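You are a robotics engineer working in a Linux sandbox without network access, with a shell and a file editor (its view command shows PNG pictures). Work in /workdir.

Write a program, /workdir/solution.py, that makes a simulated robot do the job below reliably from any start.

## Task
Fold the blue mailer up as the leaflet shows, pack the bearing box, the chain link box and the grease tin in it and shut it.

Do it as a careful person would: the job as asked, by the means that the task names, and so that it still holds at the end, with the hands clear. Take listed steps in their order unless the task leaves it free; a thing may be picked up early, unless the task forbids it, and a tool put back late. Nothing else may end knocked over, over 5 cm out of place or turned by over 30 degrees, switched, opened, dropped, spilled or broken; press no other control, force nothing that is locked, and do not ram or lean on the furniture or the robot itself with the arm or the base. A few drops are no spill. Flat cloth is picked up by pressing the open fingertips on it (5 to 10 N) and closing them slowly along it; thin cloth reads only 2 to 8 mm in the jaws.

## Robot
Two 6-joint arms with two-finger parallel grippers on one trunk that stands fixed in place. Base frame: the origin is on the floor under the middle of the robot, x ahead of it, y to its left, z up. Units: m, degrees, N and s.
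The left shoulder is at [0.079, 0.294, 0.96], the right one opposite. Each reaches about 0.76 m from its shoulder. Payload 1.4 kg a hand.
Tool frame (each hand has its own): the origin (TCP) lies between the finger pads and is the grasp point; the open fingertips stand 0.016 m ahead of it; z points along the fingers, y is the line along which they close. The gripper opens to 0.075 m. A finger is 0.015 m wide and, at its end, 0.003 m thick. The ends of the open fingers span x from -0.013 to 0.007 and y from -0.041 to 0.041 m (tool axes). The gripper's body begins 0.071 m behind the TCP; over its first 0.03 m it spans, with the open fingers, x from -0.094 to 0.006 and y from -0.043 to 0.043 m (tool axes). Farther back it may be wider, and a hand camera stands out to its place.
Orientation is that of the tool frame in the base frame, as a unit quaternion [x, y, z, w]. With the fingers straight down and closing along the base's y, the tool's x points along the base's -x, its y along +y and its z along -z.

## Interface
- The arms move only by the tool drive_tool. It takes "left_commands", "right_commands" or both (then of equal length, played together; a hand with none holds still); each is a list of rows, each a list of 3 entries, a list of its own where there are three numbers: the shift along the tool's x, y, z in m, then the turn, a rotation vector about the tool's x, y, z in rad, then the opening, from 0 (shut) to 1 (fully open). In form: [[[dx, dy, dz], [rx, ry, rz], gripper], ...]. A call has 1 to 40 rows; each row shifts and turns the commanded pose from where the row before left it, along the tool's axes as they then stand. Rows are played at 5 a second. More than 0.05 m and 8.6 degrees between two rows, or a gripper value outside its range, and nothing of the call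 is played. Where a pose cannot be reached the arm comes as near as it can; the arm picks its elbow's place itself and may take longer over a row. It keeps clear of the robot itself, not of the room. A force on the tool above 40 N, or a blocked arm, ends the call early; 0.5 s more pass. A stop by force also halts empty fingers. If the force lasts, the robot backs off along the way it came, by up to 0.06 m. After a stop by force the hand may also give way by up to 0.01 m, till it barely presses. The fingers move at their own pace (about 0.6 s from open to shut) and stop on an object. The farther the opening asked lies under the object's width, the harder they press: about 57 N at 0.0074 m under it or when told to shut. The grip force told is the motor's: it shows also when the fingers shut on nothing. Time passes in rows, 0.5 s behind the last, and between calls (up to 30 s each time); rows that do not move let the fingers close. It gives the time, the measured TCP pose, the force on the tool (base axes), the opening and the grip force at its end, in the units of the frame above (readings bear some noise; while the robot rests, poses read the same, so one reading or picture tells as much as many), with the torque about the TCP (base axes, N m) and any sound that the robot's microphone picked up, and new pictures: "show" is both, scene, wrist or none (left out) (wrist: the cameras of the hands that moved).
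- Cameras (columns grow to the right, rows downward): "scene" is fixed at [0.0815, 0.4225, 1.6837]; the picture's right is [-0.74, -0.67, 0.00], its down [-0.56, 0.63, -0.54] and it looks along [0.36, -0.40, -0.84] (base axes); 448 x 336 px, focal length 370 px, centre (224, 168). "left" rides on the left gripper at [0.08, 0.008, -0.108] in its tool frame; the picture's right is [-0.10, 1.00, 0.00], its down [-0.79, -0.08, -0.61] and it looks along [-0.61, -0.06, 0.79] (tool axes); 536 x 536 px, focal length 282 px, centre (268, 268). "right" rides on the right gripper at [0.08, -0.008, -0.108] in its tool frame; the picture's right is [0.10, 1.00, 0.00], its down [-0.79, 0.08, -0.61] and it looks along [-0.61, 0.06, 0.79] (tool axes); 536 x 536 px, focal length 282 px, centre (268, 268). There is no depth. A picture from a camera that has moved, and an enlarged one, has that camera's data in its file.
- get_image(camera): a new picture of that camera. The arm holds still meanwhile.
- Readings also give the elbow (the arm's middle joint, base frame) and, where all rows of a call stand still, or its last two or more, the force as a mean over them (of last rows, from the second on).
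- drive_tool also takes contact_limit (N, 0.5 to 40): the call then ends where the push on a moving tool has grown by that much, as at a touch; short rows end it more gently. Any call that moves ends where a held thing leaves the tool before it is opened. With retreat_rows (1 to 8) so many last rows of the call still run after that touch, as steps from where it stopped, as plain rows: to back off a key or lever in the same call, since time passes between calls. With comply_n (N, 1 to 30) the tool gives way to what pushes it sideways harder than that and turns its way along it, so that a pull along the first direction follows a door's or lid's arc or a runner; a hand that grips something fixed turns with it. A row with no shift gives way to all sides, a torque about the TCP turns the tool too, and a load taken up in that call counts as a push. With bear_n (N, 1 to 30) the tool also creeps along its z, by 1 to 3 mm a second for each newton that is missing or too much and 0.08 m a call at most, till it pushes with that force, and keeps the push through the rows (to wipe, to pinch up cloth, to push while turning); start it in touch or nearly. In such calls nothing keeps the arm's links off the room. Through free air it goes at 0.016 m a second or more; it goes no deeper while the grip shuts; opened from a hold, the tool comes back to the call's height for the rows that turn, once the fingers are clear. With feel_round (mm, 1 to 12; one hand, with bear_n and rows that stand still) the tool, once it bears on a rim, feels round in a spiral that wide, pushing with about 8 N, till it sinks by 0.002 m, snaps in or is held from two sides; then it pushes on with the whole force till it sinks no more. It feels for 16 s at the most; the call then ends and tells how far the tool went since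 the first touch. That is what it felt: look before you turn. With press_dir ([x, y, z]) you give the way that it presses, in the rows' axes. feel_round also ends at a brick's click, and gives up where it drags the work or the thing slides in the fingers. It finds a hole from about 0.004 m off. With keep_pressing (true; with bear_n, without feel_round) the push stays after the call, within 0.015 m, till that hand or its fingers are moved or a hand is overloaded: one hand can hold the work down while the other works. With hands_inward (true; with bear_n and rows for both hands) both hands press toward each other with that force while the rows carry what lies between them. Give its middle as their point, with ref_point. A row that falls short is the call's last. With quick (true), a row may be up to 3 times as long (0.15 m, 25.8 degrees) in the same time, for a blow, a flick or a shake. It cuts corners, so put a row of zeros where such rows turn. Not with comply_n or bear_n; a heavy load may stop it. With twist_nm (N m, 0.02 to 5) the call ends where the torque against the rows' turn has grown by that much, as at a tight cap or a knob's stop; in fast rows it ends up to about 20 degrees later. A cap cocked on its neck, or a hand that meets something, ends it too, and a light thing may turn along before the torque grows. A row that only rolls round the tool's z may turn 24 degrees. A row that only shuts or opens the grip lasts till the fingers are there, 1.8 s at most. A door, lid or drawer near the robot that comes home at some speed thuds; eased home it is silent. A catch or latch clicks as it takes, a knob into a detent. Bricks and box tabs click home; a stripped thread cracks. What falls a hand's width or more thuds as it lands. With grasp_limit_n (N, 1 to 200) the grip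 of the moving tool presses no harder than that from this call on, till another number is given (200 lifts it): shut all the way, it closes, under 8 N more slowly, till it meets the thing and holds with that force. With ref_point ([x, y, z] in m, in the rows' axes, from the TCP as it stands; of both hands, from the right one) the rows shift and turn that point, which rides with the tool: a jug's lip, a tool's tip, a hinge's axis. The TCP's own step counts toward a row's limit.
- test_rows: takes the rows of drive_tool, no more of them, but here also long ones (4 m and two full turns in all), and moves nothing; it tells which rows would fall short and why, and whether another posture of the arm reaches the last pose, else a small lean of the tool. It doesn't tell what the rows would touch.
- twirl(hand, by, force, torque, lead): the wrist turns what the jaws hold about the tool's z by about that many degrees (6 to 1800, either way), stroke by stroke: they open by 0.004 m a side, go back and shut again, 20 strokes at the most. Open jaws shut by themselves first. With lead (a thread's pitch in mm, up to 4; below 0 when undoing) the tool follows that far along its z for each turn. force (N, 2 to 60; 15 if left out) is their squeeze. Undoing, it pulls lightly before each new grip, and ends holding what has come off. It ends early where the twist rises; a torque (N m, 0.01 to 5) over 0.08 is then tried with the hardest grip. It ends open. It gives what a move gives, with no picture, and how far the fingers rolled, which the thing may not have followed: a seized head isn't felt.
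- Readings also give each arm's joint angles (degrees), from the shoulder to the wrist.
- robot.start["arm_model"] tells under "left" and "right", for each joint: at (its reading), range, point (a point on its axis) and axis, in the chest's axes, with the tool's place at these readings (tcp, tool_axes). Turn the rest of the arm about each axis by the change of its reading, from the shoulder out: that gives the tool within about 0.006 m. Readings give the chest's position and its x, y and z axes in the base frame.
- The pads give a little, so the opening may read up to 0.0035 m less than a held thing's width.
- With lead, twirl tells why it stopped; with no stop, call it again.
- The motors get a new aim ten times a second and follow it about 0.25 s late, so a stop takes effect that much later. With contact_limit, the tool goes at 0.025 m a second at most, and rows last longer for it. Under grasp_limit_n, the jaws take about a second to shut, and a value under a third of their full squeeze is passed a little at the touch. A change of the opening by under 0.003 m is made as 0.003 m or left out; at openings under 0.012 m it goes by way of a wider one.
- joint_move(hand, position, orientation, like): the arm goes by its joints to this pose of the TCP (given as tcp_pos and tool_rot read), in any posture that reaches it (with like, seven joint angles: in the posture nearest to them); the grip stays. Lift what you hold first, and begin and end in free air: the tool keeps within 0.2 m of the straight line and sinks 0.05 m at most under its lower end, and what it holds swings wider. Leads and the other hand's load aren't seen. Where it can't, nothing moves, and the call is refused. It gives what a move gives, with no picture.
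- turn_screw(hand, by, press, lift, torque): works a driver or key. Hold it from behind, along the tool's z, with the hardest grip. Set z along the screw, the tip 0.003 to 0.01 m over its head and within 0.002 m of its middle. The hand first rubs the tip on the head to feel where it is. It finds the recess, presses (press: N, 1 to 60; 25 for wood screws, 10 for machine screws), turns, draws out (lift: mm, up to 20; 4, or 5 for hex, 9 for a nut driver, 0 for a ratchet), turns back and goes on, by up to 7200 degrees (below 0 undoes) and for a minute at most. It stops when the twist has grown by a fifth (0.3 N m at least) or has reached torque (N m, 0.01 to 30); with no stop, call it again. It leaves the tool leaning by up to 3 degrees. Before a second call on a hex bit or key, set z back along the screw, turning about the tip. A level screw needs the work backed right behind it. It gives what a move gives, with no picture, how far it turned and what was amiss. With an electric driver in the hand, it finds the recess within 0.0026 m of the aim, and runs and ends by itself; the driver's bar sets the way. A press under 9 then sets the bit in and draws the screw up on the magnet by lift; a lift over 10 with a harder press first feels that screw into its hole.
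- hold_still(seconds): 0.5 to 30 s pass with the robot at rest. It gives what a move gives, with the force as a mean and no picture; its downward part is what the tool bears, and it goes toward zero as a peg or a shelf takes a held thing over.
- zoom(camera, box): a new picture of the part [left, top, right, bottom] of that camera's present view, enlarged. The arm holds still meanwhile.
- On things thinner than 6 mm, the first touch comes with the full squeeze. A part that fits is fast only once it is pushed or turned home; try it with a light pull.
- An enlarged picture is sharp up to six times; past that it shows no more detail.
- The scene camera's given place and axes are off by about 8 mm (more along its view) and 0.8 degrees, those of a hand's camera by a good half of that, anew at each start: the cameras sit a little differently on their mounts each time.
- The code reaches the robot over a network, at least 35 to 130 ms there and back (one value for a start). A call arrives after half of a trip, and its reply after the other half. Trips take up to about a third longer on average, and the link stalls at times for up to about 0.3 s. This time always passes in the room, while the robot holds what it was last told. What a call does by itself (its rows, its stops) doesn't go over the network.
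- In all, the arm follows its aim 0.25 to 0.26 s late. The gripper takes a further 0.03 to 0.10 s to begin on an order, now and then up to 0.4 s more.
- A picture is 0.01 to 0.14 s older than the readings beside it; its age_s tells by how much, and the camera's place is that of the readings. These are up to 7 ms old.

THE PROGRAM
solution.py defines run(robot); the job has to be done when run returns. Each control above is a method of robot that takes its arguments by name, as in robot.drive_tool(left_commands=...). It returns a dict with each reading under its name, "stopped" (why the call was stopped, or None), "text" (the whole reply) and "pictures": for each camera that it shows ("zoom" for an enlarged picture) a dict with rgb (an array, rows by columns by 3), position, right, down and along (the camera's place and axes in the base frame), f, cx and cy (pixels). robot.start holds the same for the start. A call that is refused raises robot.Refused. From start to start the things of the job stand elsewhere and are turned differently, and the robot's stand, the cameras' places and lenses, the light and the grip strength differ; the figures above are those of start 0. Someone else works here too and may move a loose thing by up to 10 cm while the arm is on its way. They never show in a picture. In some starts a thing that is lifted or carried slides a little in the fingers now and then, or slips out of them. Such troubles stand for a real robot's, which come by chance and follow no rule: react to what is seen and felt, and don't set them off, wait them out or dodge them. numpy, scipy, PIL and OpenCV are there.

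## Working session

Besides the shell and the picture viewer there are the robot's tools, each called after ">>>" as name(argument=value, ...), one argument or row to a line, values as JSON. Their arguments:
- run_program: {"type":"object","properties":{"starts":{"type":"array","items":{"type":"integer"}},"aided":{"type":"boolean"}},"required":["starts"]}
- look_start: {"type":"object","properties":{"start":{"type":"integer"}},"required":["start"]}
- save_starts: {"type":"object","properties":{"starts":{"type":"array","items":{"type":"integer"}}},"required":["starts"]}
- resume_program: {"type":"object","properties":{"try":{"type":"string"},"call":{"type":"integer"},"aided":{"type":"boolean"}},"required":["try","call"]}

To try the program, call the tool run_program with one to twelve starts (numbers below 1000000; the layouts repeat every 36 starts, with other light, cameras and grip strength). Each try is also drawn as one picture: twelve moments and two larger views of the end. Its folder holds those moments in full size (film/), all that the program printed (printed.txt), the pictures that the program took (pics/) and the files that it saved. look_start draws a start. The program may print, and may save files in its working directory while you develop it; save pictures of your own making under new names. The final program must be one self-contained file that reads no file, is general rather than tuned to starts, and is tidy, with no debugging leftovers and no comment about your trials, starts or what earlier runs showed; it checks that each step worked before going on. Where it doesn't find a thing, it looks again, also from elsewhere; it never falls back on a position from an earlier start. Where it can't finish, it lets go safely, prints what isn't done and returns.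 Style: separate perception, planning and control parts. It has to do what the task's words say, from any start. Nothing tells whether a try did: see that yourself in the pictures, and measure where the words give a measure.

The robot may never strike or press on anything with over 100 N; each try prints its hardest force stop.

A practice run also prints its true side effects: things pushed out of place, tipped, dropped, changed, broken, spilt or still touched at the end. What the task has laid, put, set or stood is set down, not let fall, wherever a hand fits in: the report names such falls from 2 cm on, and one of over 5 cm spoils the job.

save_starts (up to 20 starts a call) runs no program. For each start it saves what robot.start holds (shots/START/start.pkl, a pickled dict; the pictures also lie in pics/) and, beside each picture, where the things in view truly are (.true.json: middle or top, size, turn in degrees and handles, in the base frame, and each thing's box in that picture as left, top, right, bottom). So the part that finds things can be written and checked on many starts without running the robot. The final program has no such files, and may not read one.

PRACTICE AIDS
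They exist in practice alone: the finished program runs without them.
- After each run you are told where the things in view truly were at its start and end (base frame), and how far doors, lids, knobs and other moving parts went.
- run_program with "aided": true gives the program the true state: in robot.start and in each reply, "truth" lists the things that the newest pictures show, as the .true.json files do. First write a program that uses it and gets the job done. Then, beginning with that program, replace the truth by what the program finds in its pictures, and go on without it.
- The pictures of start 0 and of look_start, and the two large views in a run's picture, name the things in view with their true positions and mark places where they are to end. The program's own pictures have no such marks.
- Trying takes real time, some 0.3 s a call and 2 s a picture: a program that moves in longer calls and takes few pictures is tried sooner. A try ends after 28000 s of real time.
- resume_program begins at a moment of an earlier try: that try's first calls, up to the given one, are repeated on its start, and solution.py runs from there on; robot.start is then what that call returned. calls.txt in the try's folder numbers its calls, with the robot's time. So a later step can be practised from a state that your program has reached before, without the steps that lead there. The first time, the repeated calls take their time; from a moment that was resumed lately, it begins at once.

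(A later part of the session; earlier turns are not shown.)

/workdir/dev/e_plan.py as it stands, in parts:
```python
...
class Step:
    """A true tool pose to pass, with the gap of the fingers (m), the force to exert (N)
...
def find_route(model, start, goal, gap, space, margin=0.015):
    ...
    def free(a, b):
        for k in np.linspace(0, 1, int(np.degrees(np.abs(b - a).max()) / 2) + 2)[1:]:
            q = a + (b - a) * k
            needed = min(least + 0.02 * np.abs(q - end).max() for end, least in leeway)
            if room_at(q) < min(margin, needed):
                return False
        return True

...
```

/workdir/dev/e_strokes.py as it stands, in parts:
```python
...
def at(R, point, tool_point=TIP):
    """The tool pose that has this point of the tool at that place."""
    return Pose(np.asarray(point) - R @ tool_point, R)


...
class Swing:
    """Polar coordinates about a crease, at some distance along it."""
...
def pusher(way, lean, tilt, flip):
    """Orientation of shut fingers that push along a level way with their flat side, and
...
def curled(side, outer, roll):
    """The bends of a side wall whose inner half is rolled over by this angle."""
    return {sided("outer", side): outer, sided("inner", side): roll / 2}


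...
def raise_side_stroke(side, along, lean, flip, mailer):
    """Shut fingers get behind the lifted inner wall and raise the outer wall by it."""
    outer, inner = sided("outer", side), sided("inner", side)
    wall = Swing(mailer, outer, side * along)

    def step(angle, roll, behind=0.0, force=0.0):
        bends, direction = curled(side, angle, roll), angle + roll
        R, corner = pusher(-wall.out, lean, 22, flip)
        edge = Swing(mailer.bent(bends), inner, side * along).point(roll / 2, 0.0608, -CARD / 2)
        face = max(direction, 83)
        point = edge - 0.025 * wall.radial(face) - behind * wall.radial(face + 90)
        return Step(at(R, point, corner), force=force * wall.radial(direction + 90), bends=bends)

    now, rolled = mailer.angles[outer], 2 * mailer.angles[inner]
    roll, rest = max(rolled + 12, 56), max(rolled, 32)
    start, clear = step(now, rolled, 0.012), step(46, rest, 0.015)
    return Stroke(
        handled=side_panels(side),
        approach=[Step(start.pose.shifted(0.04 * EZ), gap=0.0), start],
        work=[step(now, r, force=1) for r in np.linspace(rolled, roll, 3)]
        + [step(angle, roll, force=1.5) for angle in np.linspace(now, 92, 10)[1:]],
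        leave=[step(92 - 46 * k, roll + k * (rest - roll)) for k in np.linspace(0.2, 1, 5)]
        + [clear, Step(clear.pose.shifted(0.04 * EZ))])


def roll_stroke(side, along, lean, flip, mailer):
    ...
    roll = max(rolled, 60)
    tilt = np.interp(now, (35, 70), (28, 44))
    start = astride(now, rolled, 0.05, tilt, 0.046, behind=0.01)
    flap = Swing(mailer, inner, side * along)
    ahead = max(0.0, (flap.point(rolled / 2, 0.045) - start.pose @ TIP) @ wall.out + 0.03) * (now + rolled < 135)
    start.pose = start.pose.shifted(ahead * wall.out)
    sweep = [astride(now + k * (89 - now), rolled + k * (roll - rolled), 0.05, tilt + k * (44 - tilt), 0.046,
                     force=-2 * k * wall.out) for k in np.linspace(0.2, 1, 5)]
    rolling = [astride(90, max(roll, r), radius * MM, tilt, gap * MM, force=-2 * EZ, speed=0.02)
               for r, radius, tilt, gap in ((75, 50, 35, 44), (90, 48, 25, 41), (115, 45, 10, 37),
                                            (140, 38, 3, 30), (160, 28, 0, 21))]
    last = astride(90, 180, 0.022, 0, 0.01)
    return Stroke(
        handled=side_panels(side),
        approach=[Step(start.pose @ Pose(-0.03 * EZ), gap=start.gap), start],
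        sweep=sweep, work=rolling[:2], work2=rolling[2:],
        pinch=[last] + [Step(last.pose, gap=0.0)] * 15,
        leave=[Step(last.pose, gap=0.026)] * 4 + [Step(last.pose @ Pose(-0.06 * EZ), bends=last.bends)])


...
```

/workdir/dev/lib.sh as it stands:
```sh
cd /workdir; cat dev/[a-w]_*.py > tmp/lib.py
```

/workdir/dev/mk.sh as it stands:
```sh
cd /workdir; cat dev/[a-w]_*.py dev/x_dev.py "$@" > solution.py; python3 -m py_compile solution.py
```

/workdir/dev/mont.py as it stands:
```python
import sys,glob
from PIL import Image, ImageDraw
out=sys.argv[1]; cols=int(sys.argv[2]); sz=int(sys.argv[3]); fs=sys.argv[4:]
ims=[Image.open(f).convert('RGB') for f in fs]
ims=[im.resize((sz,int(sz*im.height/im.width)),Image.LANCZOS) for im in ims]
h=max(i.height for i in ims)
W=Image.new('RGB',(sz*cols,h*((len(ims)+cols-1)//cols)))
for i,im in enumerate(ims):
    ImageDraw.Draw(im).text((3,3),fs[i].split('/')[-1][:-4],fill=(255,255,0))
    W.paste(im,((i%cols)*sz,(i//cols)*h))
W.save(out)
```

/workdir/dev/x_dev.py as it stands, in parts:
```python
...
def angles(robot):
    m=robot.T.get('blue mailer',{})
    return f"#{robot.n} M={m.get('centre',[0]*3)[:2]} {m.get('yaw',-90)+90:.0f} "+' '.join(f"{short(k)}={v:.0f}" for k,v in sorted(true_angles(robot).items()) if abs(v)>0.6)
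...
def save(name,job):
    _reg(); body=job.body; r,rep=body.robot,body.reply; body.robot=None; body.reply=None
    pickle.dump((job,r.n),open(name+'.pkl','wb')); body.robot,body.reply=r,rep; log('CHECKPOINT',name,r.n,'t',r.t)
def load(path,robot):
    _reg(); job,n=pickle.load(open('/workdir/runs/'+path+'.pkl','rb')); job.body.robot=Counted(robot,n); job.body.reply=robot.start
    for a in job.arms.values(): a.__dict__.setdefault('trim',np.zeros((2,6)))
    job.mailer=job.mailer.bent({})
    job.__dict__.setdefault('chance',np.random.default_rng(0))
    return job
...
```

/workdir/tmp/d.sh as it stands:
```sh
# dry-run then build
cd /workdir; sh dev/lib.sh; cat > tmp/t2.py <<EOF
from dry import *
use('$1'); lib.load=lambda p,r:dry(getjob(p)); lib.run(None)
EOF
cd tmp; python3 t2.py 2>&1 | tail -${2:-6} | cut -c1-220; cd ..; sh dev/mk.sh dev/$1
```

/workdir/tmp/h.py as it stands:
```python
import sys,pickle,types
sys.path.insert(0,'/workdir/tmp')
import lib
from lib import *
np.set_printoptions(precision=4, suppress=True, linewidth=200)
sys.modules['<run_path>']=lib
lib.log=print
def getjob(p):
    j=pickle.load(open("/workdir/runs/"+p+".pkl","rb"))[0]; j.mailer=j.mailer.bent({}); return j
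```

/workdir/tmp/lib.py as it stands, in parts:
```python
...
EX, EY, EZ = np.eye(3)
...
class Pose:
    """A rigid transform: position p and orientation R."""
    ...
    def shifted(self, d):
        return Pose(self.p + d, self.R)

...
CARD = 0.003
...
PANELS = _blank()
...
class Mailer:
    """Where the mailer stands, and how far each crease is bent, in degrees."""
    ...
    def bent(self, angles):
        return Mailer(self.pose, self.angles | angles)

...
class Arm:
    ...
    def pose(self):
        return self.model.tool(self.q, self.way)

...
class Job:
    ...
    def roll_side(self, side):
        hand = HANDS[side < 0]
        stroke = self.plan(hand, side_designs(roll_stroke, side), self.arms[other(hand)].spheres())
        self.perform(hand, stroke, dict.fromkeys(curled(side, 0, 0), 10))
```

>>> run_program(
  starts=[0,5,9,13],
  aided=true,
)

```text
start 0: the program ran to its end; ended at 795 s after 327 calls; force stops 0; side effects: spares mailer left front ear is still touched; spares mailer left back ear is still touched; picture: runs/051_start0/film.png
truly, at the start (base frame, m): blue mailer middle [0.488, 0.246, 0.741], turned -85.0 degrees; bearing box middle [0.511, -0.099, 0.752], turned -27.0 degrees; blue mailer inside top [0.492, 0.246, 0.743], turned -85.0 degrees; chain link box middle [0.473, -0.162, 0.752], turned -34.0 degrees; grease tin middle [0.436, -0.224, 0.753], turned -31.0 degrees; blue mailer front wall middle [0.401, 0.238, 0.741], turned to 0.0 degrees (shut 90.0, open 0.0); blue mailer right front ear middle [0.412, 0.124, 0.741], turned to -0.0 degrees (shut 90.0, open 0.0); blue mailer left front ear middle [0.392, 0.353, 0.741], turned to -0.0 degrees (shut 90.0, open 0.0); blue mailer right outer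 wall middle [0.499, 0.121, 0.741], turned to -0.0 degrees (shut 90.0, open 0.0); blue mailer right wall top middle [0.502, 0.087, 0.741], turned to 0.0 degrees (shut 90.0, open 0.0); blue mailer left outer wall middle [0.477, 0.37, 0.741], turned to -0.0 degrees (shut 90.0, open 0.0); blue mailer right inner wall middle [0.505, 0.053, 0.741], turned to 0.0 degrees (shut 90.0, open 0.0); blue mailer back wall middle [0.576, 0.254, 0.741], turned to -0.0 degrees (shut 90.0, open 0.0); blue mailer left wall top middle [0.474, 0.405, 0.741], turned to 0.0 degrees (shut 90.0, open 0.0); blue mailer right back ear middle [0.584, 0.139, 0.741], turned to 0.0 degrees (shut 90.0, open 0.0); blue mailer left inner wall middle [0.471, 0.439, 0.741], turned to 0.0 degrees (shut 90.0, open 0.0)
truly, at the end (base frame, m): blue mailer middle [0.384, 0.246, 0.741], turned -92.0 degrees; bearing box middle [0.511, -0.099, 0.752], turned -27.0 degrees; blue mailer inside top [0.388, 0.245, 0.743], turned -92.0 degrees; chain link box middle [0.473, -0.162, 0.752], turned -34.0 degrees; grease tin middle [0.436, -0.224, 0.753], turned -31.0 degrees; blue mailer left back ear middle [0.421, 0.329, 0.773], turned to 102.5 degrees (shut 90.0, open 0.0); blue mailer left front ear middle [0.352, 0.333, 0.774], turned to 98.2 degrees (shut 90.0, open 0.0); blue mailer left outer wall middle [0.389, 0.37, 0.742], turned to 0.5 degrees (shut 90.0, open 0.0); blue mailer left lid wing middle [0.452, 0.348, 0.86], turned to 0.0 degrees (shut 90.0, open 0.0); blue mailer left wall top middle [0.39, 0.405, 0.742], turned to -0.1 degrees (shut 90.0, open 0.0); blue mailer right front ear middle [0.345, 0.15, 0.774], turned to 74.8 degrees (shut 90.0, open 0.0); blue mailer back wall middle [0.443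, 0.244, 0.773], turned to 86.5 degrees (shut 90.0, open 0.0); blue mailer front wall middle [0.325, 0.248, 0.773], turned to 84.2 degrees (shut 90.0, open 0.0); blue mailer lid middle [0.448, 0.243, 0.859], turned to -0.6 degrees (shut 90.0, open 0.0); blue mailer right inner wall middle [0.379, 0.085, 0.809], turned to 4.4 degrees (shut 90.0, open 0.0); blue mailer left inner wall middle [0.391, 0.44, 0.742], turned to 0.0 degrees (shut 90.0, open 0.0)
truly, parts that move: blue mailer front wall turns from 90 (shut) to 0 (open) degrees: 0 at the start, -0.1 to 142.7 on the way, 84.2 at the end; blue mailer right front ear turns from 90 (shut) to 0 (open) degrees: -0 at the start, -9.4 to 135.2 on the way, 74.8 at the end; blue mailer left front ear turns from 90 (shut) to 0 (open) degrees: -0 at the start, -25.4 to 142.6 on the way, 98.2 at the end; blue mailer right outer wall turns from 90 (shut) to 0 (open) degrees: -0 at the start, -2.4 to 84.7 on the way, 35 at the end; blue mailer right wall top turns from 90 (shut) to 0 (open) degrees: 0 at the start, -0.2 to 67.4 on the way, 35.6 at the end; blue mailer left outer wall turns from 90 (shut) to 0 (open) degrees: -0 at the start, -1.5 to 0.8 on the way, 0.5 at the end; blue mailer right inner wall turns from 90 (shut) to 0 (open) degrees: 0 at the start, -0.1 to 16.9 on the way, 4.4 at the end; blue mailer back wall turns from 90 (shut) to 0 (open) degrees: -0 at the start, -0 to 90.3 on the way, 86.5 at the end

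start 5: the program ran to its end; ended at 534 s after 216 calls; force stops 0; side effects: spares mailer left side is still touched; spares mailer left roll is still touched; spares mailer left inner is still touched; picture: runs/051_start5/film.png
truly, at the start (base frame, m): blue mailer middle [0.345, 0.087, 0.741], turned -83.0 degrees; bearing box middle [0.467, -0.253, 0.752], turned -83.0 degrees; blue mailer inside top [0.349, 0.088, 0.743], turned -83.0 degrees; chain link box middle [0.393, -0.256, 0.752], turned -90.0 degrees; grease tin middle [0.321, -0.259, 0.753], turned -87.0 degrees; blue mailer front wall middle [0.258, 0.076, 0.741], turned to 0.0 degrees (shut 90.0, open 0.0); blue mailer right front ear middle [0.274, -0.038, 0.741], turned to -0.0 degrees (shut 90.0, open 0.0); blue mailer right outer wall middle [0.361, -0.037, 0.741], turned to -0.0 degrees (shut 90.0, open 0.0); spares tray middle [0.393, -0.256, 0.745], turned -87.0 degrees; blue mailer left front ear middle [0.245, 0.191, 0.741], turned to -0.0 degrees (shut 90.0, open 0.0); blue mailer right wall top middle [0.365, -0.072, 0.741], turned to 0.0 degrees (shut 90.0, open 0.0); blue mailer back wall middle [0.433, 0.098, 0.741], turned to -0.0 degrees (shut 90.0, open 0.0); blue mailer left outer wall middle [0.33, 0.211, 0.741], turned to -0.0 degrees (shut 90.0, open 0.0); blue mailer right inner wall middle [0.369, -0.106, 0.741], turned to 0.0 degrees (shut 90.0, open 0.0); blue mailer right back ear middle [0.446, -0.016, 0.741], turned to 0.0 degrees (shut 90.0, open 0.0); blue mailer left wall top middle [0.326, 0.246, 0.741], turned to 0.0 degrees (shut 90.0, open 0.0)
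truly, at the end (base frame, m): blue mailer middle [0.37, 0.232, 0.742], turned -87.0 degrees; bearing box middle [0.467, -0.253, 0.752], turned -83.0 degrees; blue mailer inside top [0.374, 0.232, 0.743], turned -87.0 degrees; chain link box middle [0.393, -0.256, 0.752], turned -90.0 degrees; grease tin middle [0.321, -0.259, 0.753], turned -87.0 degrees; blue mailer left inner wall middle [0.36, 0.426, 0.741], turned to 0.0 degrees (shut 90.0, open 0.0); blue mailer left wall top middle [0.362, 0.392, 0.741], turned to -0.0 degrees (shut 90.0, open 0.0); blue mailer left outer wall middle [0.364, 0.357, 0.741], turned to -0.0 degrees (shut 90.0, open 0.0); blue mailer right front ear middle [0.31, 0.114, 0.77], turned to -1.7 degrees (shut 90.0, open 0.0); blue mailer left front ear middle [0.323, 0.326, 0.778], turned to 74.9 degrees (shut 90.0, open 0.0); blue mailer left back ear middle [0.409, 0.332, 0.778], turned to 70.9 degrees (shut 90.0, open 0.0); blue mailer right inner wall middle [0.38, 0.038, 0.742], turned to 0.1 degrees (shut 90.0, open 0.0); blue mailer right wall top middle [0.378, 0.073, 0.742], turned to -0.1 degrees (shut 90.0, open 0.0); blue mailer right outer wall middle [0.376, 0.107, 0.742], turned to 0.0 degrees (shut 90.0, open 0.0); blue mailer left lid wing middle [0.46, 0.342, 0.853], turned to 0.0 degrees (shut 90.0, open 0.0); blue mailer right back ear middle [0.446, 0.121, 0.768], turned to -10.1 degrees (shut 90.0, open 0.0)
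truly, parts that move: blue mailer front wall turns from 90 (shut) to 0 (open) degrees: 0 at the start, 0 to 142.7 on the way, 72.4 at the end; blue mailer right front ear turns from 90 (shut) to 0 (open) degrees: -0 at the start, -9.5 to 1.5 on the way, -1.7 at the end; blue mailer right outer wall turns from 90 (shut) to 0 (open) degrees: -0 at the start, -4.1 to 1.7 on the way, 0 at the end; blue mailer left front ear turns from 90 (shut) to 0 (open) degrees: -0 at the start, -25.5 to 146.8 on the way, 74.9 at the end; blue mailer right wall top turns from 90 (shut) to 0 (open) degrees: 0 at the start, -0.2 to 1.1 on the way, -0.1 at the end; blue mailer back wall turns from 90 (shut) to 0 (open) degrees: -0 at the start, -0 to 87.3 on the way, 70.5 at the end; blue mailer left outer wall turns from 90 (shut) to 0 (open) degrees: -0 at the start, -0 to 1.1 on the way, -0 at the end; blue mailer right inner wall turns from 90 (shut) to 0 (open) degrees: 0 at the start, 0 to 1.9 on the way, 0.1 at the end

start 9: the program ran to its end; ended at 323 s after 130 calls; force stops 1, the hardest at 40 N; side effects: spares mailer right inner is still touched; picture: runs/051_start9/film.png
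truly, at the start (base frame, m): blue mailer middle [0.46, 0.157, 0.741], turned -76.0 degrees; bearing box middle [0.447, -0.235, 0.752], turned -28.0 degrees; blue mailer inside top [0.464, 0.158, 0.743], turned -76.0 degrees; chain link box middle [0.408, -0.298, 0.752], turned -35.0 degrees; grease tin middle [0.37, -0.359, 0.753], turned -32.0 degrees; blue mailer front wall middle [0.375, 0.136, 0.741], turned to 0.0 degrees (shut 90.0, open 0.0); blue mailer right front ear middle [0.403, 0.025, 0.741], turned to -0.0 degrees (shut 90.0, open 0.0); blue mailer left front ear middle [0.349, 0.248, 0.741], turned to -0.0 degrees (shut 90.0, open 0.0); blue mailer right outer wall middle [0.489, 0.035, 0.741], turned to -0.0 degrees (shut 90.0, open 0.0); spares tray middle [0.408, -0.298, 0.745], turned -32.0 degrees; blue mailer right wall top middle [0.498, 0.002, 0.741], turned to 0.0 degrees (shut 90.0, open 0.0); blue mailer right inner wall middle [0.506, -0.032, 0.741], turned to 0.0 degrees (shut 90.0, open 0.0); blue mailer left outer wall middle [0.431, 0.278, 0.741], turned to -0.0 degrees (shut 90.0, open 0.0); blue mailer left wall top middle [0.423, 0.312, 0.741], turned to 0.0 degrees (shut 90.0, open 0.0); blue mailer back wall middle [0.546, 0.178, 0.741], turned to -0.0 degrees (shut 90.0, open 0.0); blue mailer right back ear middle [0.571, 0.066, 0.741], turned to 0.0 degrees (shut 90.0, open 0.0)
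truly, at the end (base frame, m): blue mailer middle [0.358, 0.219, 0.742], turned -66.0 degrees; bearing box middle [0.447, -0.235, 0.752], turned -28.0 degrees; blue mailer inside top [0.361, 0.221, 0.743], turned -66.0 degrees; chain link box middle [0.408, -0.298, 0.752], turned -35.0 degrees; grease tin middle [0.37, -0.359, 0.753], turned -32.0 degrees; blue mailer right inner wall middle [0.438, 0.042, 0.741], turned to 0.2 degrees (shut 90.0, open 0.0); blue mailer right wall top middle [0.423, 0.074, 0.742], turned to -0.3 degrees (shut 90.0, open 0.0); blue mailer left back ear middle [0.375, 0.353, 0.768], turned to -6.6 degrees (shut 90.0, open 0.0); blue mailer right outer wall middle [0.409, 0.105, 0.742], turned to 0.0 degrees (shut 90.0, open 0.0); blue mailer left wall top middle [0.292, 0.365, 0.742], turned to 1.0 degrees (shut 90.0, open 0.0); blue mailer left inner wall middle [0.278, 0.396, 0.743], turned to 1.1 degrees (shut 90.0, open 0.0); blue mailer left outer wall middle [0.306, 0.333, 0.742], turned to 0.1 degrees (shut 90.0, open 0.0); blue mailer left lid wing middle [0.407, 0.357, 0.851], turned to 0.0 degrees (shut 90.0, open 0.0); blue mailer right back ear middle [0.47, 0.145, 0.768], turned to -10.0 degrees (shut 90.0, open 0.0); blue mailer right front ear middle [0.326, 0.079, 0.742], turned to 1.2 degrees (shut 90.0, open 0.0); blue mailer right lid wing middle [0.493, 0.165, 0.851], turned to 1.1 degrees (shut 90.0, open 0.0)
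truly, parts that move: blue mailer front wall turns from 90 (shut) to 0 (open) degrees: 0 at the start, 0 to 0 on the way, 0 at the end; blue mailer right front ear turns from 90 (shut) to 0 (open) degrees: -0 at the start, -0 to 1.5 on the way, 1.2 at the end; blue mailer left front ear turns from 90 (shut) to 0 (open) degrees: -0 at the start, -0 to 1.3 on the way, 1.3 at the end; blue mailer right outer wall turns from 90 (shut) to 0 (open) degrees: -0 at the start, -0.1 to 1.6 on the way, 0 at the end; blue mailer right wall top turns from 90 (shut) to 0 (open) degrees: 0 at the start, -0.4 to 0.1 on the way, -0.3 at the end; blue mailer right inner wall turns from 90 (shut) to 0 (open) degrees: 0 at the start, 0 to 0.5 on the way, 0.2 at the end; blue mailer left outer wall turns from 90 (shut) to 0 (open) degrees: -0 at the start, -0 to 0.7 on the way, 0.1 at the end; blue mailer left wall top turns from 90 (shut) to 0 (open) degrees: 0 at the start, -0.3 to 1 on the way, 1 at the end

start 13: the program ran to its end; ended at 97 s after 47 calls; force stops 0; side effects: spares mailer right side is still touched; spares mailer left side is still touched; picture: runs/051_start13/film.png
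truly, at the start (base frame, m): blue mailer middle [0.456, 0.28, 0.741], turned -110.0 degrees; bearing box middle [0.411, -0.231, 0.752], turned 179.0 degrees; blue mailer inside top [0.46, 0.279, 0.743], turned -110.0 degrees; chain link box middle [0.418, -0.157, 0.752], turned 172.0 degrees; grease tin middle [0.424, -0.085, 0.753], turned 175.0 degrees; blue mailer right front ear middle [0.335, 0.202, 0.741], turned to -0.0 degrees (shut 90.0, open 0.0); blue mailer right outer wall middle [0.413, 0.163, 0.741], turned to -0.0 degrees (shut 90.0, open 0.0); blue mailer front wall middle [0.373, 0.311, 0.741], turned to 0.0 degrees (shut 90.0, open 0.0); blue mailer right wall top middle [0.401, 0.13, 0.741], turned to 0.0 degrees (shut 90.0, open 0.0); blue mailer right inner wall middle [0.389, 0.098, 0.741], turned to 0.0 degrees (shut 90.0, open 0.0); blue mailer right back ear middle [0.497, 0.142, 0.741], turned to 0.0 degrees (shut 90.0, open 0.0); blue mailer back wall middle [0.539, 0.25, 0.741], turned to -0.0 degrees (shut 90.0, open 0.0); blue mailer left front ear middle [0.414, 0.418, 0.741], turned to -0.0 degrees (shut 90.0, open 0.0); blue mailer left outer wall middle [0.499, 0.398, 0.741], turned to -0.0 degrees (shut 90.0, open 0.0); blue mailer right lid wing middle [0.583, 0.121, 0.741], turned to 0.0 degrees (shut 90.0, open 0.0); blue mailer left wall top middle [0.511, 0.43, 0.741], turned to 0.0 degrees (shut 90.0, open 0.0)
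truly, at the end (base frame, m): blue mailer middle [0.364, 0.229, 0.742], turned -78.0 degrees; bearing box middle [0.411, -0.231, 0.752], turned 179.0 degrees; blue mailer inside top [0.368, 0.23, 0.743], turned -78.0 degrees; chain link box middle [0.418, -0.157, 0.752], turned 172.0 degrees; grease tin middle [0.424, -0.085, 0.753], turned 175.0 degrees; blue mailer right outer wall middle [0.391, 0.107, 0.741], turned to -0.0 degrees (shut 90.0, open 0.0); blue mailer right wall top middle [0.398, 0.073, 0.741], turned to 0.1 degrees (shut 90.0, open 0.0); blue mailer left outer wall middle [0.338, 0.351, 0.741], turned to -0.0 degrees (shut 90.0, open 0.0); blue mailer left front ear middle [0.255, 0.323, 0.742], turned to 0.0 degrees (shut 90.0, open 0.0); blue mailer right inner wall middle [0.405, 0.039, 0.742], turned to -0.0 degrees (shut 90.0, open 0.0); blue mailer left wall top middle [0.33, 0.385, 0.742], turned to 0.1 degrees (shut 90.0, open 0.0); blue mailer right back ear middle [0.473, 0.135, 0.742], turned to 0.0 degrees (shut 90.0, open 0.0); blue mailer left inner wall middle [0.323, 0.419, 0.742], turned to -0.0 degrees (shut 90.0, open 0.0); blue mailer right front ear middle [0.304, 0.098, 0.742], turned to 0.0 degrees (shut 90.0, open 0.0); blue mailer left back ear middle [0.425, 0.36, 0.742], turned to 0.0 degrees (shut 90.0, open 0.0); blue mailer front wall middle [0.279, 0.211, 0.742], turned to 0.0 degrees (shut 90.0, open 0.0)
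truly, parts that move: blue mailer right front ear turns from 90 (shut) to 0 (open) degrees: -0 at the start, -0 to -0 on the way, 0 at the end; blue mailer right outer wall turns from 90 (shut) to 0 (open) degrees: -0 at the start, -0 to -0 on the way, -0 at the end; blue mailer front wall turns from 90 (shut) to 0 (open) degrees: 0 at the start, 0 to 0 on the way, 0 at the end; blue mailer right wall top turns from 90 (shut) to 0 (open) degrees: 0 at the start, 0 to 0.1 on the way, 0.1 at the end; blue mailer right inner wall turns from 90 (shut) to 0 (open) degrees: 0 at the start, 0 to 0 on the way, -0 at the end; blue mailer right back ear turns from 90 (shut) to 0 (open) degrees: 0 at the start, 0 to 0 on the way, 0 at the end; blue mailer back wall turns from 90 (shut) to 0 (open) degrees: -0 at the start, -0 to -0 on the way, -0 at the end; blue mailer left front ear turns from 90 (shut) to 0 (open) degrees: -0 at the start, -0 to -0 on the way, 0 at the end
```

```bash
cd /workdir; for d in runs/051_*; do echo $d; ls -la --time-style=full-iso $d/log.txt $d/a.pkl | cut -c30-; tail -1 $d/calls.txt; grep 'CHECKPOINT [a-d]\|EXC\|SOUND' $d/log.txt | cut -c1-250; done
```

```text
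runs/051_start0
1 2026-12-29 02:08:50.636596224 +0000 runs/051_start0/a.pkl
1 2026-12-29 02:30:53.049034801 +0000 runs/051_start0/log.txt
327 794.7 s get_image
CHECKPOINT a 34 t 76.4
CHECKPOINT b 177 t 439.3
CHECKPOINT c 254 t 622.7
CHECKPOINT d3 269 t 650.7
CHECKPOINT d4 305 t 738.6
CHECKPOINT d5 327 t 794.6
runs/051_start13
 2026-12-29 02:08:47.947913136 +0000 runs/051_start13/a.pkl
 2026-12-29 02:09:34.687330006 +0000 runs/051_start13/log.txt
47 96.9 s drive_tool
CHECKPOINT a 34 t 73.8
EXC JobFailed("left hand out of reach, approached as far as the arm can: row 7 (row 7: the arm would meet the robot's body; short by 0.003 m and 0.0 degrees)") [('raise_wall', 1817), ('place', 1791), ('drag', 1779), ('move_both', 1614), ('follow', 16
runs/051_start5
 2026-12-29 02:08:44.243547686 +0000 runs/051_start5/a.pkl
 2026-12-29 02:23:56.008634411 +0000 runs/051_start5/log.txt
216 534.0 s drive_tool
CHECKPOINT a 34 t 69.6
CHECKPOINT b 175 t 428.0
EXC JobFailed("right hand out of reach, approached as far as the arm can: row 19 (row 19: the arm would meet the robot's body; short by 0.016 m and 0.0 degrees)") [('fold_ear', 1845), ('perform', 1700), ('go', 1654), ('follow', 1601), ('_play', 1585)
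runs/051_start9
 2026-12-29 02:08:42.532203912 +0000 runs/051_start9/a.pkl
 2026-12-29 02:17:22.780617826 +0000 runs/051_start9/log.txt
130 323.3 s drive_tool
CHECKPOINT a 34 t 69.4
EXC JobFailed('stopped in row 15 (left hand): the force on the tool passed its limit at 40 N (the readings are from after the stop); the commanded pose is now the measured one') [('raise_wall', 1832), ('perform', 1700), ('go', 1654), ('follow', 1601)
```

```bash
cd /workdir/runs/051_start0; sed -n '/CHECKPOINT d3/,$p' log.txt | grep -v 'settle\|CHECKPOINT' | cut -c1-230; python3 ../../dev/mont.py ../../tmp/m.png 4 330 $(ls s3*.png s2*.png 2>/dev/null | sort)
```

```text
plan right lift_stroke inner_right 0.0 0.061 10 -1 m8
hold left (array([0.   , 0.025, 0.   ]), (28, 0, 0)) 20.9
  see#274 [0.372 0.233] -3.7 s0.97/126 
    touch err [0 0 1] F [ -3 -10   3]
      #277 innerR=17 topR=59
    work err [ -1 -22  12] F [-3 -7  5]
      #279 innerR=3 topR=23
  see#281 [0.374 0.232] -4.1 s0.91/235 ebR=74 outerR=0 innerR=13(3) 
plan right raise_side_stroke -1 -0.018 20 -1 m8
hold left (array([0.   , 0.025, 0.   ]), (40, 0, 0)) 14.1
  see#287 [0.377 0.233] -4.3 s0.94/208 efR=67(69) innerR=13(3) 
      #289 ebR=87 efR=88 front=71 innerR=12 outerR=85 topR=57
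    work err [ 1  0 -3] F [-3 -4  2]
      #290 efR=69 innerR=5 outerR=40 topR=30
  see#292 [0.375 0.231] -3.9 s0.86/356 ebR=74 outerR=42 innerR=17(5) 
plan left brace_stroke 1 0.042 18 -1 m20
  see#295 [0.374 0.231] -3.7 s0.98/120 innerR=17(5) 
snap s296approach #297 M=[0.381, 0.234] -3 ebL=70 efL=73 efR=69 innerR=5 outerR=40 topR=30 tip [  1.8 104.4  67.4] err [0 1 0] F [0 0 1]
      #298 ebL=61 efL=66
    press err [ 2  7 -4] F [-1  2 14]
snap s298press #299 M=[0.381, 0.234] -3 ebL=61 efL=66 efR=69 innerR=5 outerL=1 outerR=40 topR=30 tip [  3.2 110.   55.5] err [ 2  7 -4] F [-1  2 14]
      #300 back=89 ebL=70 efL=70
    work err [ 2 14 -4] F [-2  6 18]
snap s300work #301 M=[0.382, 0.232] -3 back=89 ebL=70 efL=70 efR=70 innerR=5 outerL=1 topR=29 tip [  0.4 104.3  46.2] err [ 2 14 -4] F [-2  6 18]
  see#303 [0.377 0.23 ] -3.8 s0.74/444 front=86 back=89 ebL=76(70) efL=78(70) efR=67(70) innerR=19(5) 
      #304 front=87
  see#305 [0.376 0.23 ] -3.6 s0.80/662 front=86 back=89 ebL=75(70) efL=76(70) efR=67(70) 
plan right roll_stroke -1 -0.01 26 -1 m13
      #306 ebR=76 outerR=15
  see#307 [0.375 0.232] -3.4 s0.65/323 ebL=75(70) efL=75(70) efR=67(70) outerR=43(15) innerR=19(5) 
snap s310approach #311 M=[0.382, 0.232] -3 ebL=70 ebR=77 efL=70 efR=70 innerR=5 outerL=1 outerR=15 topR=29 tip [ -11.  -181.8   34.2] err [ 0 -2 -2] F [ 1  1 -1]
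      #312 ebL=78 efL=77 outerR=25 topR=40 M=[0.384, 0.236, 0.741] -2.0 t0
    sweep err [  4 -45 -32] F [ -3 -13   6]
snap s312sweep #313 M=[0.384, 0.236] -2 ebL=79 ebR=77 efL=77 efR=71 innerR=3 outerL=1 outerR=25 topR=40 tip [  -6.5 -126.3   31.6] err [  4 -45 -32] F [ -3 -13   6]
      #314 ebL=94 ebR=81 efL=91 efR=80 outerR=42 topR=37 M=[0.385, 0.245, 0.741] -2.0 t0
    work err [  1 -31 -15] F [-3 -8  5]
snap s314work #315 M=[0.385, 0.245] -2 ebL=94 ebR=81 efL=91 efR=80 innerR=5 outerR=42 topR=37 tip [  -5.2 -109.3   41.2] err [  1 -31 -15] F [-3 -8  5]
      #316 efR=76 innerR=13 outerR=35 topR=67
    work2 err [  1 -36  -1] F [-3 -9  5]
snap s316work2 #317 M=[0.385, 0.245] -2 ebL=95 ebR=80 efL=92 efR=76 innerR=13 outerR=35 topR=67 tip [  -2.  -122.3   28. ] err [  1 -36  -1] F [-3 -9  5]
      #318 innerR=6
    pinch err [  2 -33  10] F [-1 -3  5]
snap s318pinch #319 M=[0.385, 0.245] -2 ebL=96 ebR=80 efL=93 efR=77 innerR=6 outerR=37 topR=66 tip [  -2.5 -123.8   31.7] err [  2 -33  10] F [-1 -3  5]
      #320 ebL=97 ebR=86 efL=94 efR=84 outerR=62 topR=37
snap s320leave #321 M=[0.384, 0.246] -2 ebL=97 ebR=86 efL=94 efR=84 innerR=5 outerR=62 topR=37 tip [-23.8 -97.5  70.8] err [ 6 -6 -5] F [ 1 -1 -2]
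  see#323 [0.376 0.227] -2.6 s0.45/270 ebL=80(98) efL=77(94) ebR=74(86) efR=68(84) outerR=113(62) innerR=154(5) ['outer_right', 'inner_right', 'floor']
      #324 back=86 efR=76 front=84 outerR=35
  see#325 [0.377 0.226] -2.5 s0.49/334 back=93(86) ebL=80(100) efL=77(96) efR=68(76) outerR=182(35) innerR=90(5) ['outer_right', 'inner_right', 'floor']
      #326 ebL=102 efL=98
  see#327 [0.378 0.245] -2.4 s0.74/469 ebL=74(102) efL=75(98) efR=68(75) outerR=178 innerR=90(4) ['inner_right']
```

View /workdir/tmp/m.png

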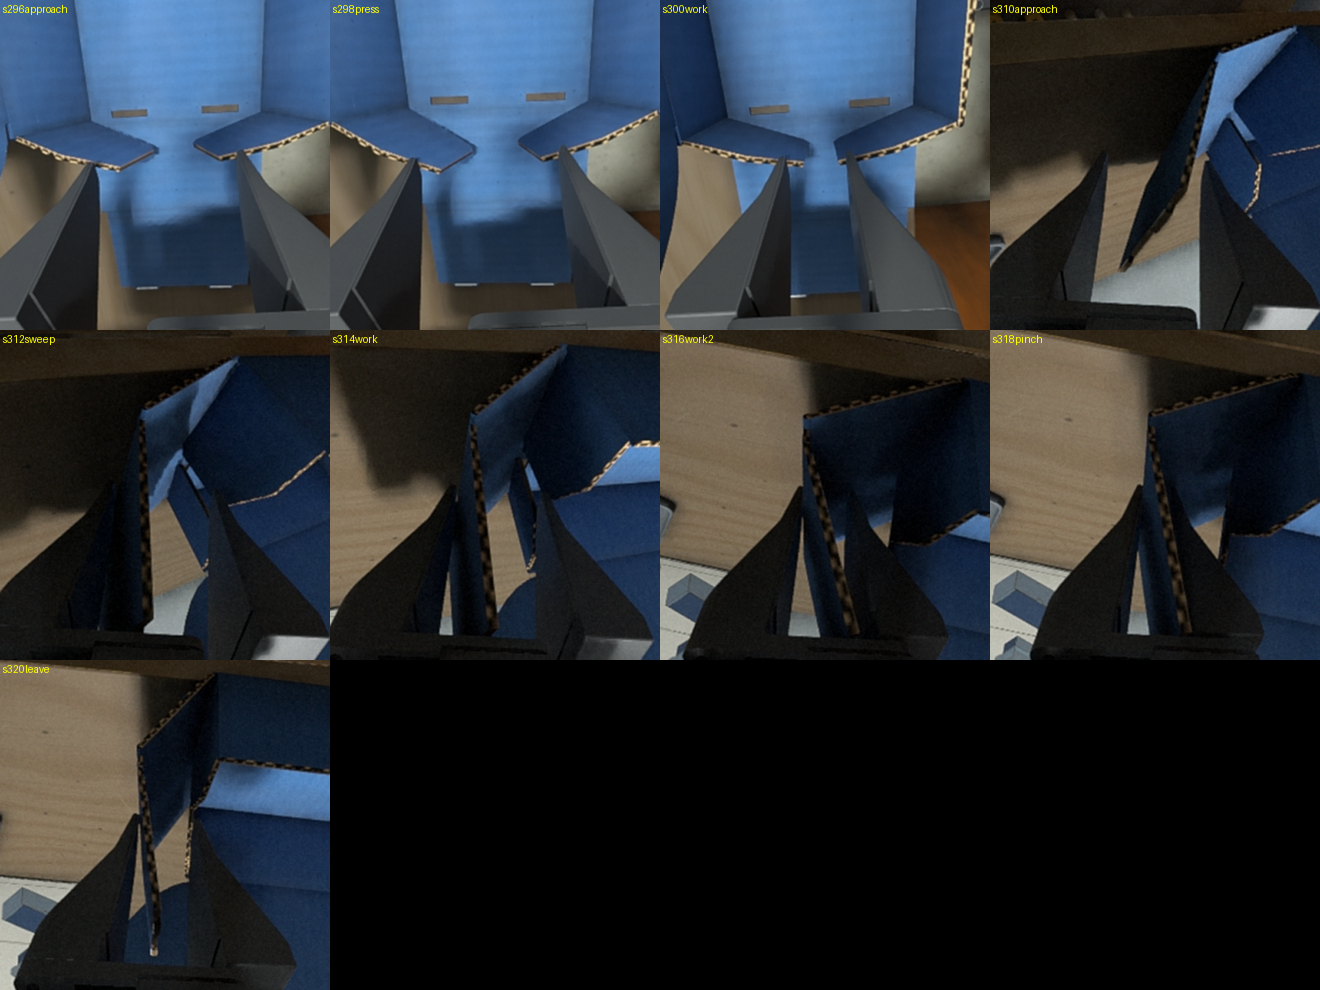

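```bash
cd /workdir; python3 - <<'EOF'
p='dev/e_strokes.py'; s=open(p).read()
a=s.index("    now, rolled = mailer.angles[outer], 2 * mailer.angles[inner]\n    roll = max(rolled, 60)")
b=s.index("    rolling = [astride")
s=s[:a]+'''    def sweeping(angle, roll, behind=0.0, **more):
        """The inner fingertip is on the back of the inner wall; the hand opens as the wall rises."""
        tilt, gap, reach = (np.interp(angle, (45, 75, 90), values)
                            for values in ((22, 36, 44), (0.02, 0.046, 0.046), (0.036, 0.032, 0.028)))
        R, corner = pusher(-wall.out, lean, tilt, flip)
        corner[1] = np.sign(corner[1]) * (gap / 2 + 0.002)
        bends = curled(side, angle, roll)
        point = Swing(mailer.bent(bends), inner, side * along).point(roll / 2, reach, -CARD / 2 - behind)
        return Step(at(R, point, corner), gap=gap, bends=bends, **more)

    now, rolled = mailer.angles[outer], 2 * mailer.angles[inner]
    roll, start = max(rolled, 62), sweeping(now, rolled, 0.014)
    sweep = [sweeping(now, (rolled + roll) / 2)] + [sweeping(angle, roll, force=-1.5 * wall.out)
                                                    for angle in np.linspace(now, 90, 7)]
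'''+s[b:]
s=s.replace("approach=[Step(start.pose @ Pose(-0.03 * EZ), gap=start.gap), start],\n        sweep","approach=[Step(start.pose.shifted(0.02 * (wall.out + EZ)), gap=start.gap), start],\n        sweep")
open(p,'w').write(s)
p='dev/e_plan.py'; s=open(p).read()
s=s.replace("needed = min(least + 0.02 * np.abs(q - end).max() for end, least in leeway)","needed = min(least + 0.06 * np.abs(q - end).max() for end, least in leeway)")
open(p,'w').write(s)
EOF
cat > dev/e28.py <<'EOF'
@guarded
def run(robot):
    job=load('051_start0/d4',robot)
    job.roll_side(-1)
    save('d5',job)
EOF
sh tmp/d.sh e28.py; for d in 13 5 9; do echo == $d; tail -12 runs/051_start$d/log.txt | cut -c1-200; done
```

```text
plan right roll_stroke -1 -0.01 26 -1 m13
== 13
left True [1.1 0.5 0.4 1.  1.2 0.5 0.6 0.9]
right True [1.1 0.6 0.4 1.  1.1 0.5 0.6 0.9 0.6 0.5 0.7 0.9 0.9 0.6 0.6 1. ]
CHECKPOINT a 34 t 73.8
plan right press_stroke right [ 0.02 -0.125 0  ] (28, 0, -45) 8 m14
plan left press_stroke left [0.02 0.125 0  ] (15, 0, 0) 8 m29
  see#38 [0.469 0.284] -20.2 s0.97/399 
      #41 M=[0.376, 0.242, 0.741] 3.0 t0
  see#43 [0.383 0.246] 5.5 s0.61/260 ['floor']
      #44 M=[0.37, 0.229, 0.742] 11.0 t0
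  see#46 [0.386 0.233] 10.3 s0.86/270 ['floor']
      #47 M=[0.364, 0.229, 0.742] 12.0 t0
EXC JobFailed("left hand out of reach, approached as far as the arm can: row 7 (row 7: the arm would meet the robot's body; short by 0.003 m and 0.0 degrees)") [('raise_wall', 1817), ('place', 1791), 
== 5
      #198 ebL=71
  see#200 [0.369 0.234] 3.0 s0.96/277 back=70 ebL=71 
plan left push_stroke ear_front_left 0.012 0.044 140 0.03 z[ 0.2 -0.4 -0.9] x[-0.5 -0.8 0.2] z[ 0.2 -0.4 -0.9] x[-0.9 -0.5 -0 ] m18
hold right (array([ 0.  , -0.19,  0.  ]), (0, 0, 0)) 12.8
  see#206 [0.369 0.235] 2.8 s0.84/186 
      #208 efL=147 front=72
    work err [-4 -3 -1] F [ 3  2 -2]
      #209 efL=75
  see#211 [0.368 0.233] 3.2 s0.93/312 front=73 efL=74 
plan right push_stroke ear_front_right -0.012 0.044 140 0.03 z[ 0.3 0.6 -0.7] x[ 0.7 -0.7 -0.3] z[ 0.1 0.8 -0.6] x[ 0.4 -0.6 -0.7] m8
hold left (array([0.  , 0.19, 0.  ]), (0, 0, 0)) 28.5
EXC JobFailed("right hand out of reach, approached as far as the arm can: row 19 (row 19: the arm would meet the robot's body; short by 0.016 m and 0.0 degrees)") [('fold_ear', 1845), ('perform', 1700
== 9
      #116 back=148 ebL=-28 ebR=-24 wingR=-8 M=[0.367, 0.23, 0.742] 16.0 t0
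    work err [1 6 4] F [4 4 6]
      #117 back=87 ebL=-12 ebR=-10 wingR=1 M=[0.36, 0.219, 0.743] 24.0 t1
    back err [-24  -3  -4] F [-5  9  4]
      #118 back=68 ebL=-25
      #119 ebL=-7
  see#121 [0.362 0.222] 24.7 s0.55/223 back=69 ebL=-4(-7) ebR=-10 
  see#124 [0.36  0.219] 24.9 s0.63/461 back=67 ebL=-7 ebR=-10 
CHECKPOINT w124 124 t 298.3
plan left carry_stroke back 36 1 ((46, 26), (75, 25), (90, 8), (110, -12), (130, -25), (165, -33)) m6
hold right (array([ 0.  , -0.19,  0.  ]), (40, 50, 0)) 12.1
EXC JobFailed('stopped in row 15 (left hand): the force on the tool passed its limit at 40 N (the readings are from after the stop); the commanded pose is now the measured one') [('raise_wall', 1832),
```

>>> resume_program(
  try="051_start0",
  call=305,
  aided=true,
)

```text
start 0: the program ran to its end; ended at 760 s after 11 calls; force stops 0; side effects: spares mailer right front ear is still touched; spares mailer left front ear is still touched; spares mailer left back ear is still touched; picture: runs/052_start0/film.png
truly, at the start (base frame, m): blue mailer middle [0.488, 0.246, 0.741], turned -85.0 degrees; bearing box middle [0.511, -0.099, 0.752], turned -27.0 degrees; blue mailer inside top [0.492, 0.246, 0.743], turned -85.0 degrees; chain link box middle [0.473, -0.162, 0.752], turned -34.0 degrees; grease tin middle [0.436, -0.224, 0.753], turned -31.0 degrees; blue mailer front wall middle [0.401, 0.238, 0.741], turned to 0.0 degrees (shut 90.0, open 0.0); blue mailer right front ear middle [0.412, 0.124, 0.741], turned to -0.0 degrees (shut 90.0, open 0.0); blue mailer left front ear middle [0.392, 0.353, 0.741], turned to -0.0 degrees (shut 90.0, open 0.0); blue mailer right outer wall middle [0.499, 0.121, 0.741], turned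 to -0.0 degrees (shut 90.0, open 0.0); blue mailer right wall top middle [0.502, 0.087, 0.741], turned to 0.0 degrees (shut 90.0, open 0.0); blue mailer left outer wall middle [0.477, 0.37, 0.741], turned to -0.0 degrees (shut 90.0, open 0.0); blue mailer right inner wall middle [0.505, 0.053, 0.741], turned to 0.0 degrees (shut 90.0, open 0.0); blue mailer back wall middle [0.576, 0.254, 0.741], turned to -0.0 degrees (shut 90.0, open 0.0); blue mailer left wall top middle [0.474, 0.405, 0.741], turned to 0.0 degrees (shut 90.0, open 0.0); blue mailer right back ear middle [0.584, 0.139, 0.741], turned to 0.0 degrees (shut 90.0, open 0.0); blue mailer left inner wall middle [0.471, 0.439, 0.741], turned to 0.0 degrees (shut 90.0, open 0.0)
truly, at the end (base frame, m): blue mailer middle [0.393, 0.23, 0.745], turned -87.0 degrees; bearing box middle [0.511, -0.099, 0.752], turned -27.0 degrees; blue mailer inside top [0.397, 0.23, 0.747], turned -87.0 degrees; chain link box middle [0.473, -0.162, 0.752], turned -34.0 degrees; grease tin middle [0.436, -0.224, 0.753], turned -31.0 degrees; blue mailer right front ear middle [0.366, 0.137, 0.78], turned to 83.2 degrees (shut 90.0, open 0.0); blue mailer right outer wall middle [0.401, 0.105, 0.753], turned to 4.0 degrees (shut 90.0, open 0.0); blue mailer left back ear middle [0.42, 0.332, 0.771], turned to 67.4 degrees (shut 90.0, open 0.0); blue mailer left front ear middle [0.352, 0.33, 0.772], turned to 62.0 degrees (shut 90.0, open 0.0); blue mailer right back ear middle [0.43, 0.137, 0.779], turned to 74.5 degrees (shut 90.0, open 0.0); blue mailer left outer wall middle [0.386, 0.355, 0.742], turned to 2.4 degrees (shut 90.0, open 0.0); blue mailer right wall top middle [0.403, 0.071, 0.758], turned to 29.1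 degrees (shut 90.0, open 0.0); blue mailer left lid wing middle [0.441, 0.343, 0.859], turned to 0.0 degrees (shut 90.0, open 0.0); blue mailer left wall top middle [0.384, 0.389, 0.742], turned to -0.1 degrees (shut 90.0, open 0.0); blue mailer front wall middle [0.336, 0.228, 0.776], turned to 88.2 degrees (shut 90.0, open 0.0); blue mailer right inner wall middle [0.404, 0.045, 0.78], turned to 4.5 degrees (shut 90.0, open 0.0)
truly, parts that move: blue mailer front wall turns from 90 (shut) to 0 (open) degrees: 0 at the start, -0.1 to 142.7 on the way, 88.2 at the end; blue mailer right front ear turns from 90 (shut) to 0 (open) degrees: -0 at the start, -9.4 to 135.2 on the way, 83.2 at the end; blue mailer left front ear turns from 90 (shut) to 0 (open) degrees: -0 at the start, -25.4 to 142.6 on the way, 62 at the end; blue mailer right outer wall turns from 90 (shut) to 0 (open) degrees: -0 at the start, -2.4 to 84.7 on the way, 4 at the end; blue mailer right wall top turns from 90 (shut) to 0 (open) degrees: 0 at the start, -0.2 to 59.7 on the way, 29.1 at the end; blue mailer left outer wall turns from 90 (shut) to 0 (open) degrees: -0 at the start, -1.5 to 3.4 on the way, 2.4 at the end; blue mailer right inner wall turns from 90 (shut) to 0 (open) degrees: 0 at the start, -0.1 to 16.9 on the way, 4.5 at the end; blue mailer back wall turns from 90 (shut) to 0 (open) degrees: -0 at the start, -0 to 90.3 on the way, 89.4 at the end
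```

```bash
cd /workdir/runs/052_start0; cat log.txt | grep -v 'settle\|CHECKPOINT' | cut -c1-230; python3 ../../dev/mont.py ../../tmp/m.png 3 330 $(ls s3*.png | sort)
```

```text
plan right roll_stroke -1 -0.01 26 -1 m13
      #306 M=[0.382, 0.232, 0.741] -3.0 t0
  see#307 [0.378 0.229] -4.1 s0.62/271 ebL=75(70) efL=76(70) efR=66(70) outerR=42(15) innerR=18(5) 
snap s308approach #309 M=[0.382, 0.232] -3 ebL=70 efL=70 efR=70 innerR=5 outerL=1 outerR=15 topR=29 tip [  -0.1 -179.5   77. ] err [ 2 -1  0] F [-1 -3  1]
    sweep err [1 7 5] F [-1  1  2]
snap s310sweep #311 M=[0.382, 0.232] -3 ebL=70 ebR=77 efL=70 efR=70 innerR=5 outerL=1 outerR=15 topR=29 tip [  3.  -75.   74.5] err [1 7 5] F [-1  1  2]
    work err [  0  -8 -11] F [-1 -3  1]
snap s312work #313 M=[0.382, 0.231] -3 ebL=69 ebR=77 efL=69 efR=67 innerR=5 outerL=1 outerR=14 topR=29 tip [ -7.9 -86.   44.5] err [  0  -8 -11] F [-1 -3  1]
      #314 efL=64 outerL=3 outerR=7 wingR=12 M=[0.392, 0.23, 0.747] 3.0 t3
    work2 err [ 15 -21   7] F [ -4 -12   5]
snap s314work2 #315 M=[0.392, 0.23] 3 ebL=69 ebR=76 efL=64 efR=67 innerR=5 outerL=3 outerR=7 topR=29 wingR=12 tip [  12.1 -105.7   36. ] err [ 15 -21   7] F [ -4 -12   5]
      #316 ebL=67 efR=83 outerR=4
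EXC JobFailed('stopped in row 2 (right hand): the held thing left the tool; the commanded pose is now the measured one') [('roll_side', 1880), ('perform', 1709), ('move', 1614), ('follow', 1606), ('_play', 1590)]
```

View /workdir/tmp/m.png

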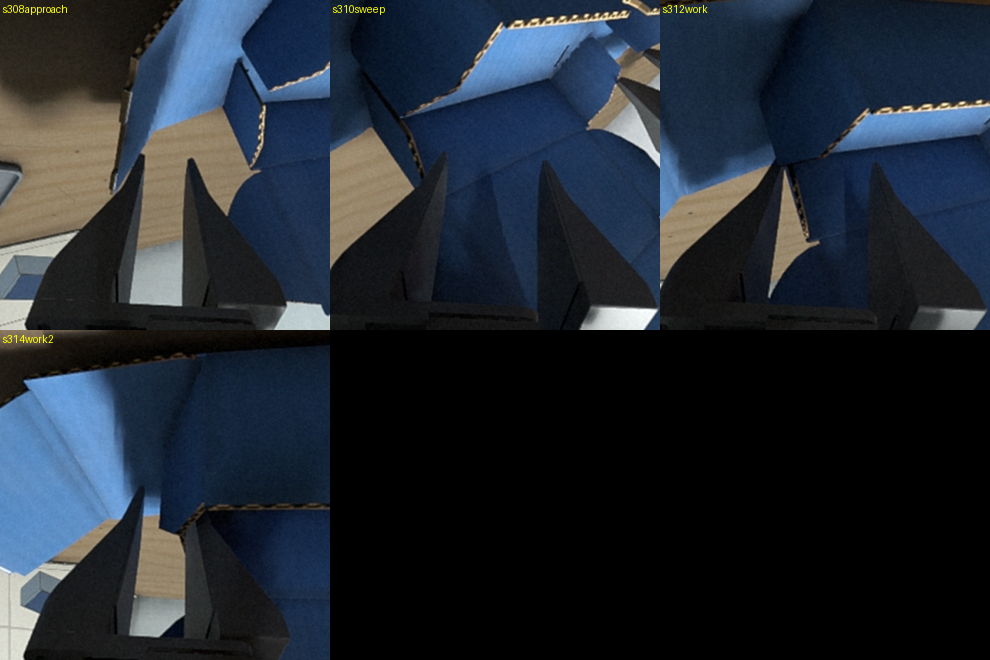

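```bash
cd /workdir; cat > tmp/t.py <<'EOF'
from h import *
for n in (295,303,305):
    v,p,R,A,T=pickle.load(open(f'/workdir/runs/051_start0/see{n}.pkl','rb'))
    print(n,{k:t['now'] for k,t in T.items() if 'now' in t and 'right' in k})
for w in (72,78,82,88):
    M=Mailer(Pose(),dict(front=w,back=w,ear_front_right=70,ear_back_right=74))
    c=np.vstack([M.panels[e]@PANELS[e].cloud for e in('ear_front_right','ear_back_right')])
    out=-c[:,1]-0.0933+0.0015; up=c[:,2]+.0015
    k=out>0.004
    print(w,np.degrees(np.arctan2(up[k],out[k])-np.arcsin(.0015/np.hypot(up[k],out[k]))).min())
EOF
cd tmp; python3 t.py
```

```text
295 {'right inner wall': 4.8, 'right wall top': 29.9, 'right front ear': 69.4, 'right outer wall': 40.4, 'right lid wing': -0.2}
303 {'right inner wall': 4.7, 'right lid wing': -0.2, 'right wall top': 29.4, 'right front ear': 69.5}
305 {'right front ear': 69.5}
72 45.62356255780158
78 36.2362507842306
82 28.03446231667911
88 12.447857829422523
```

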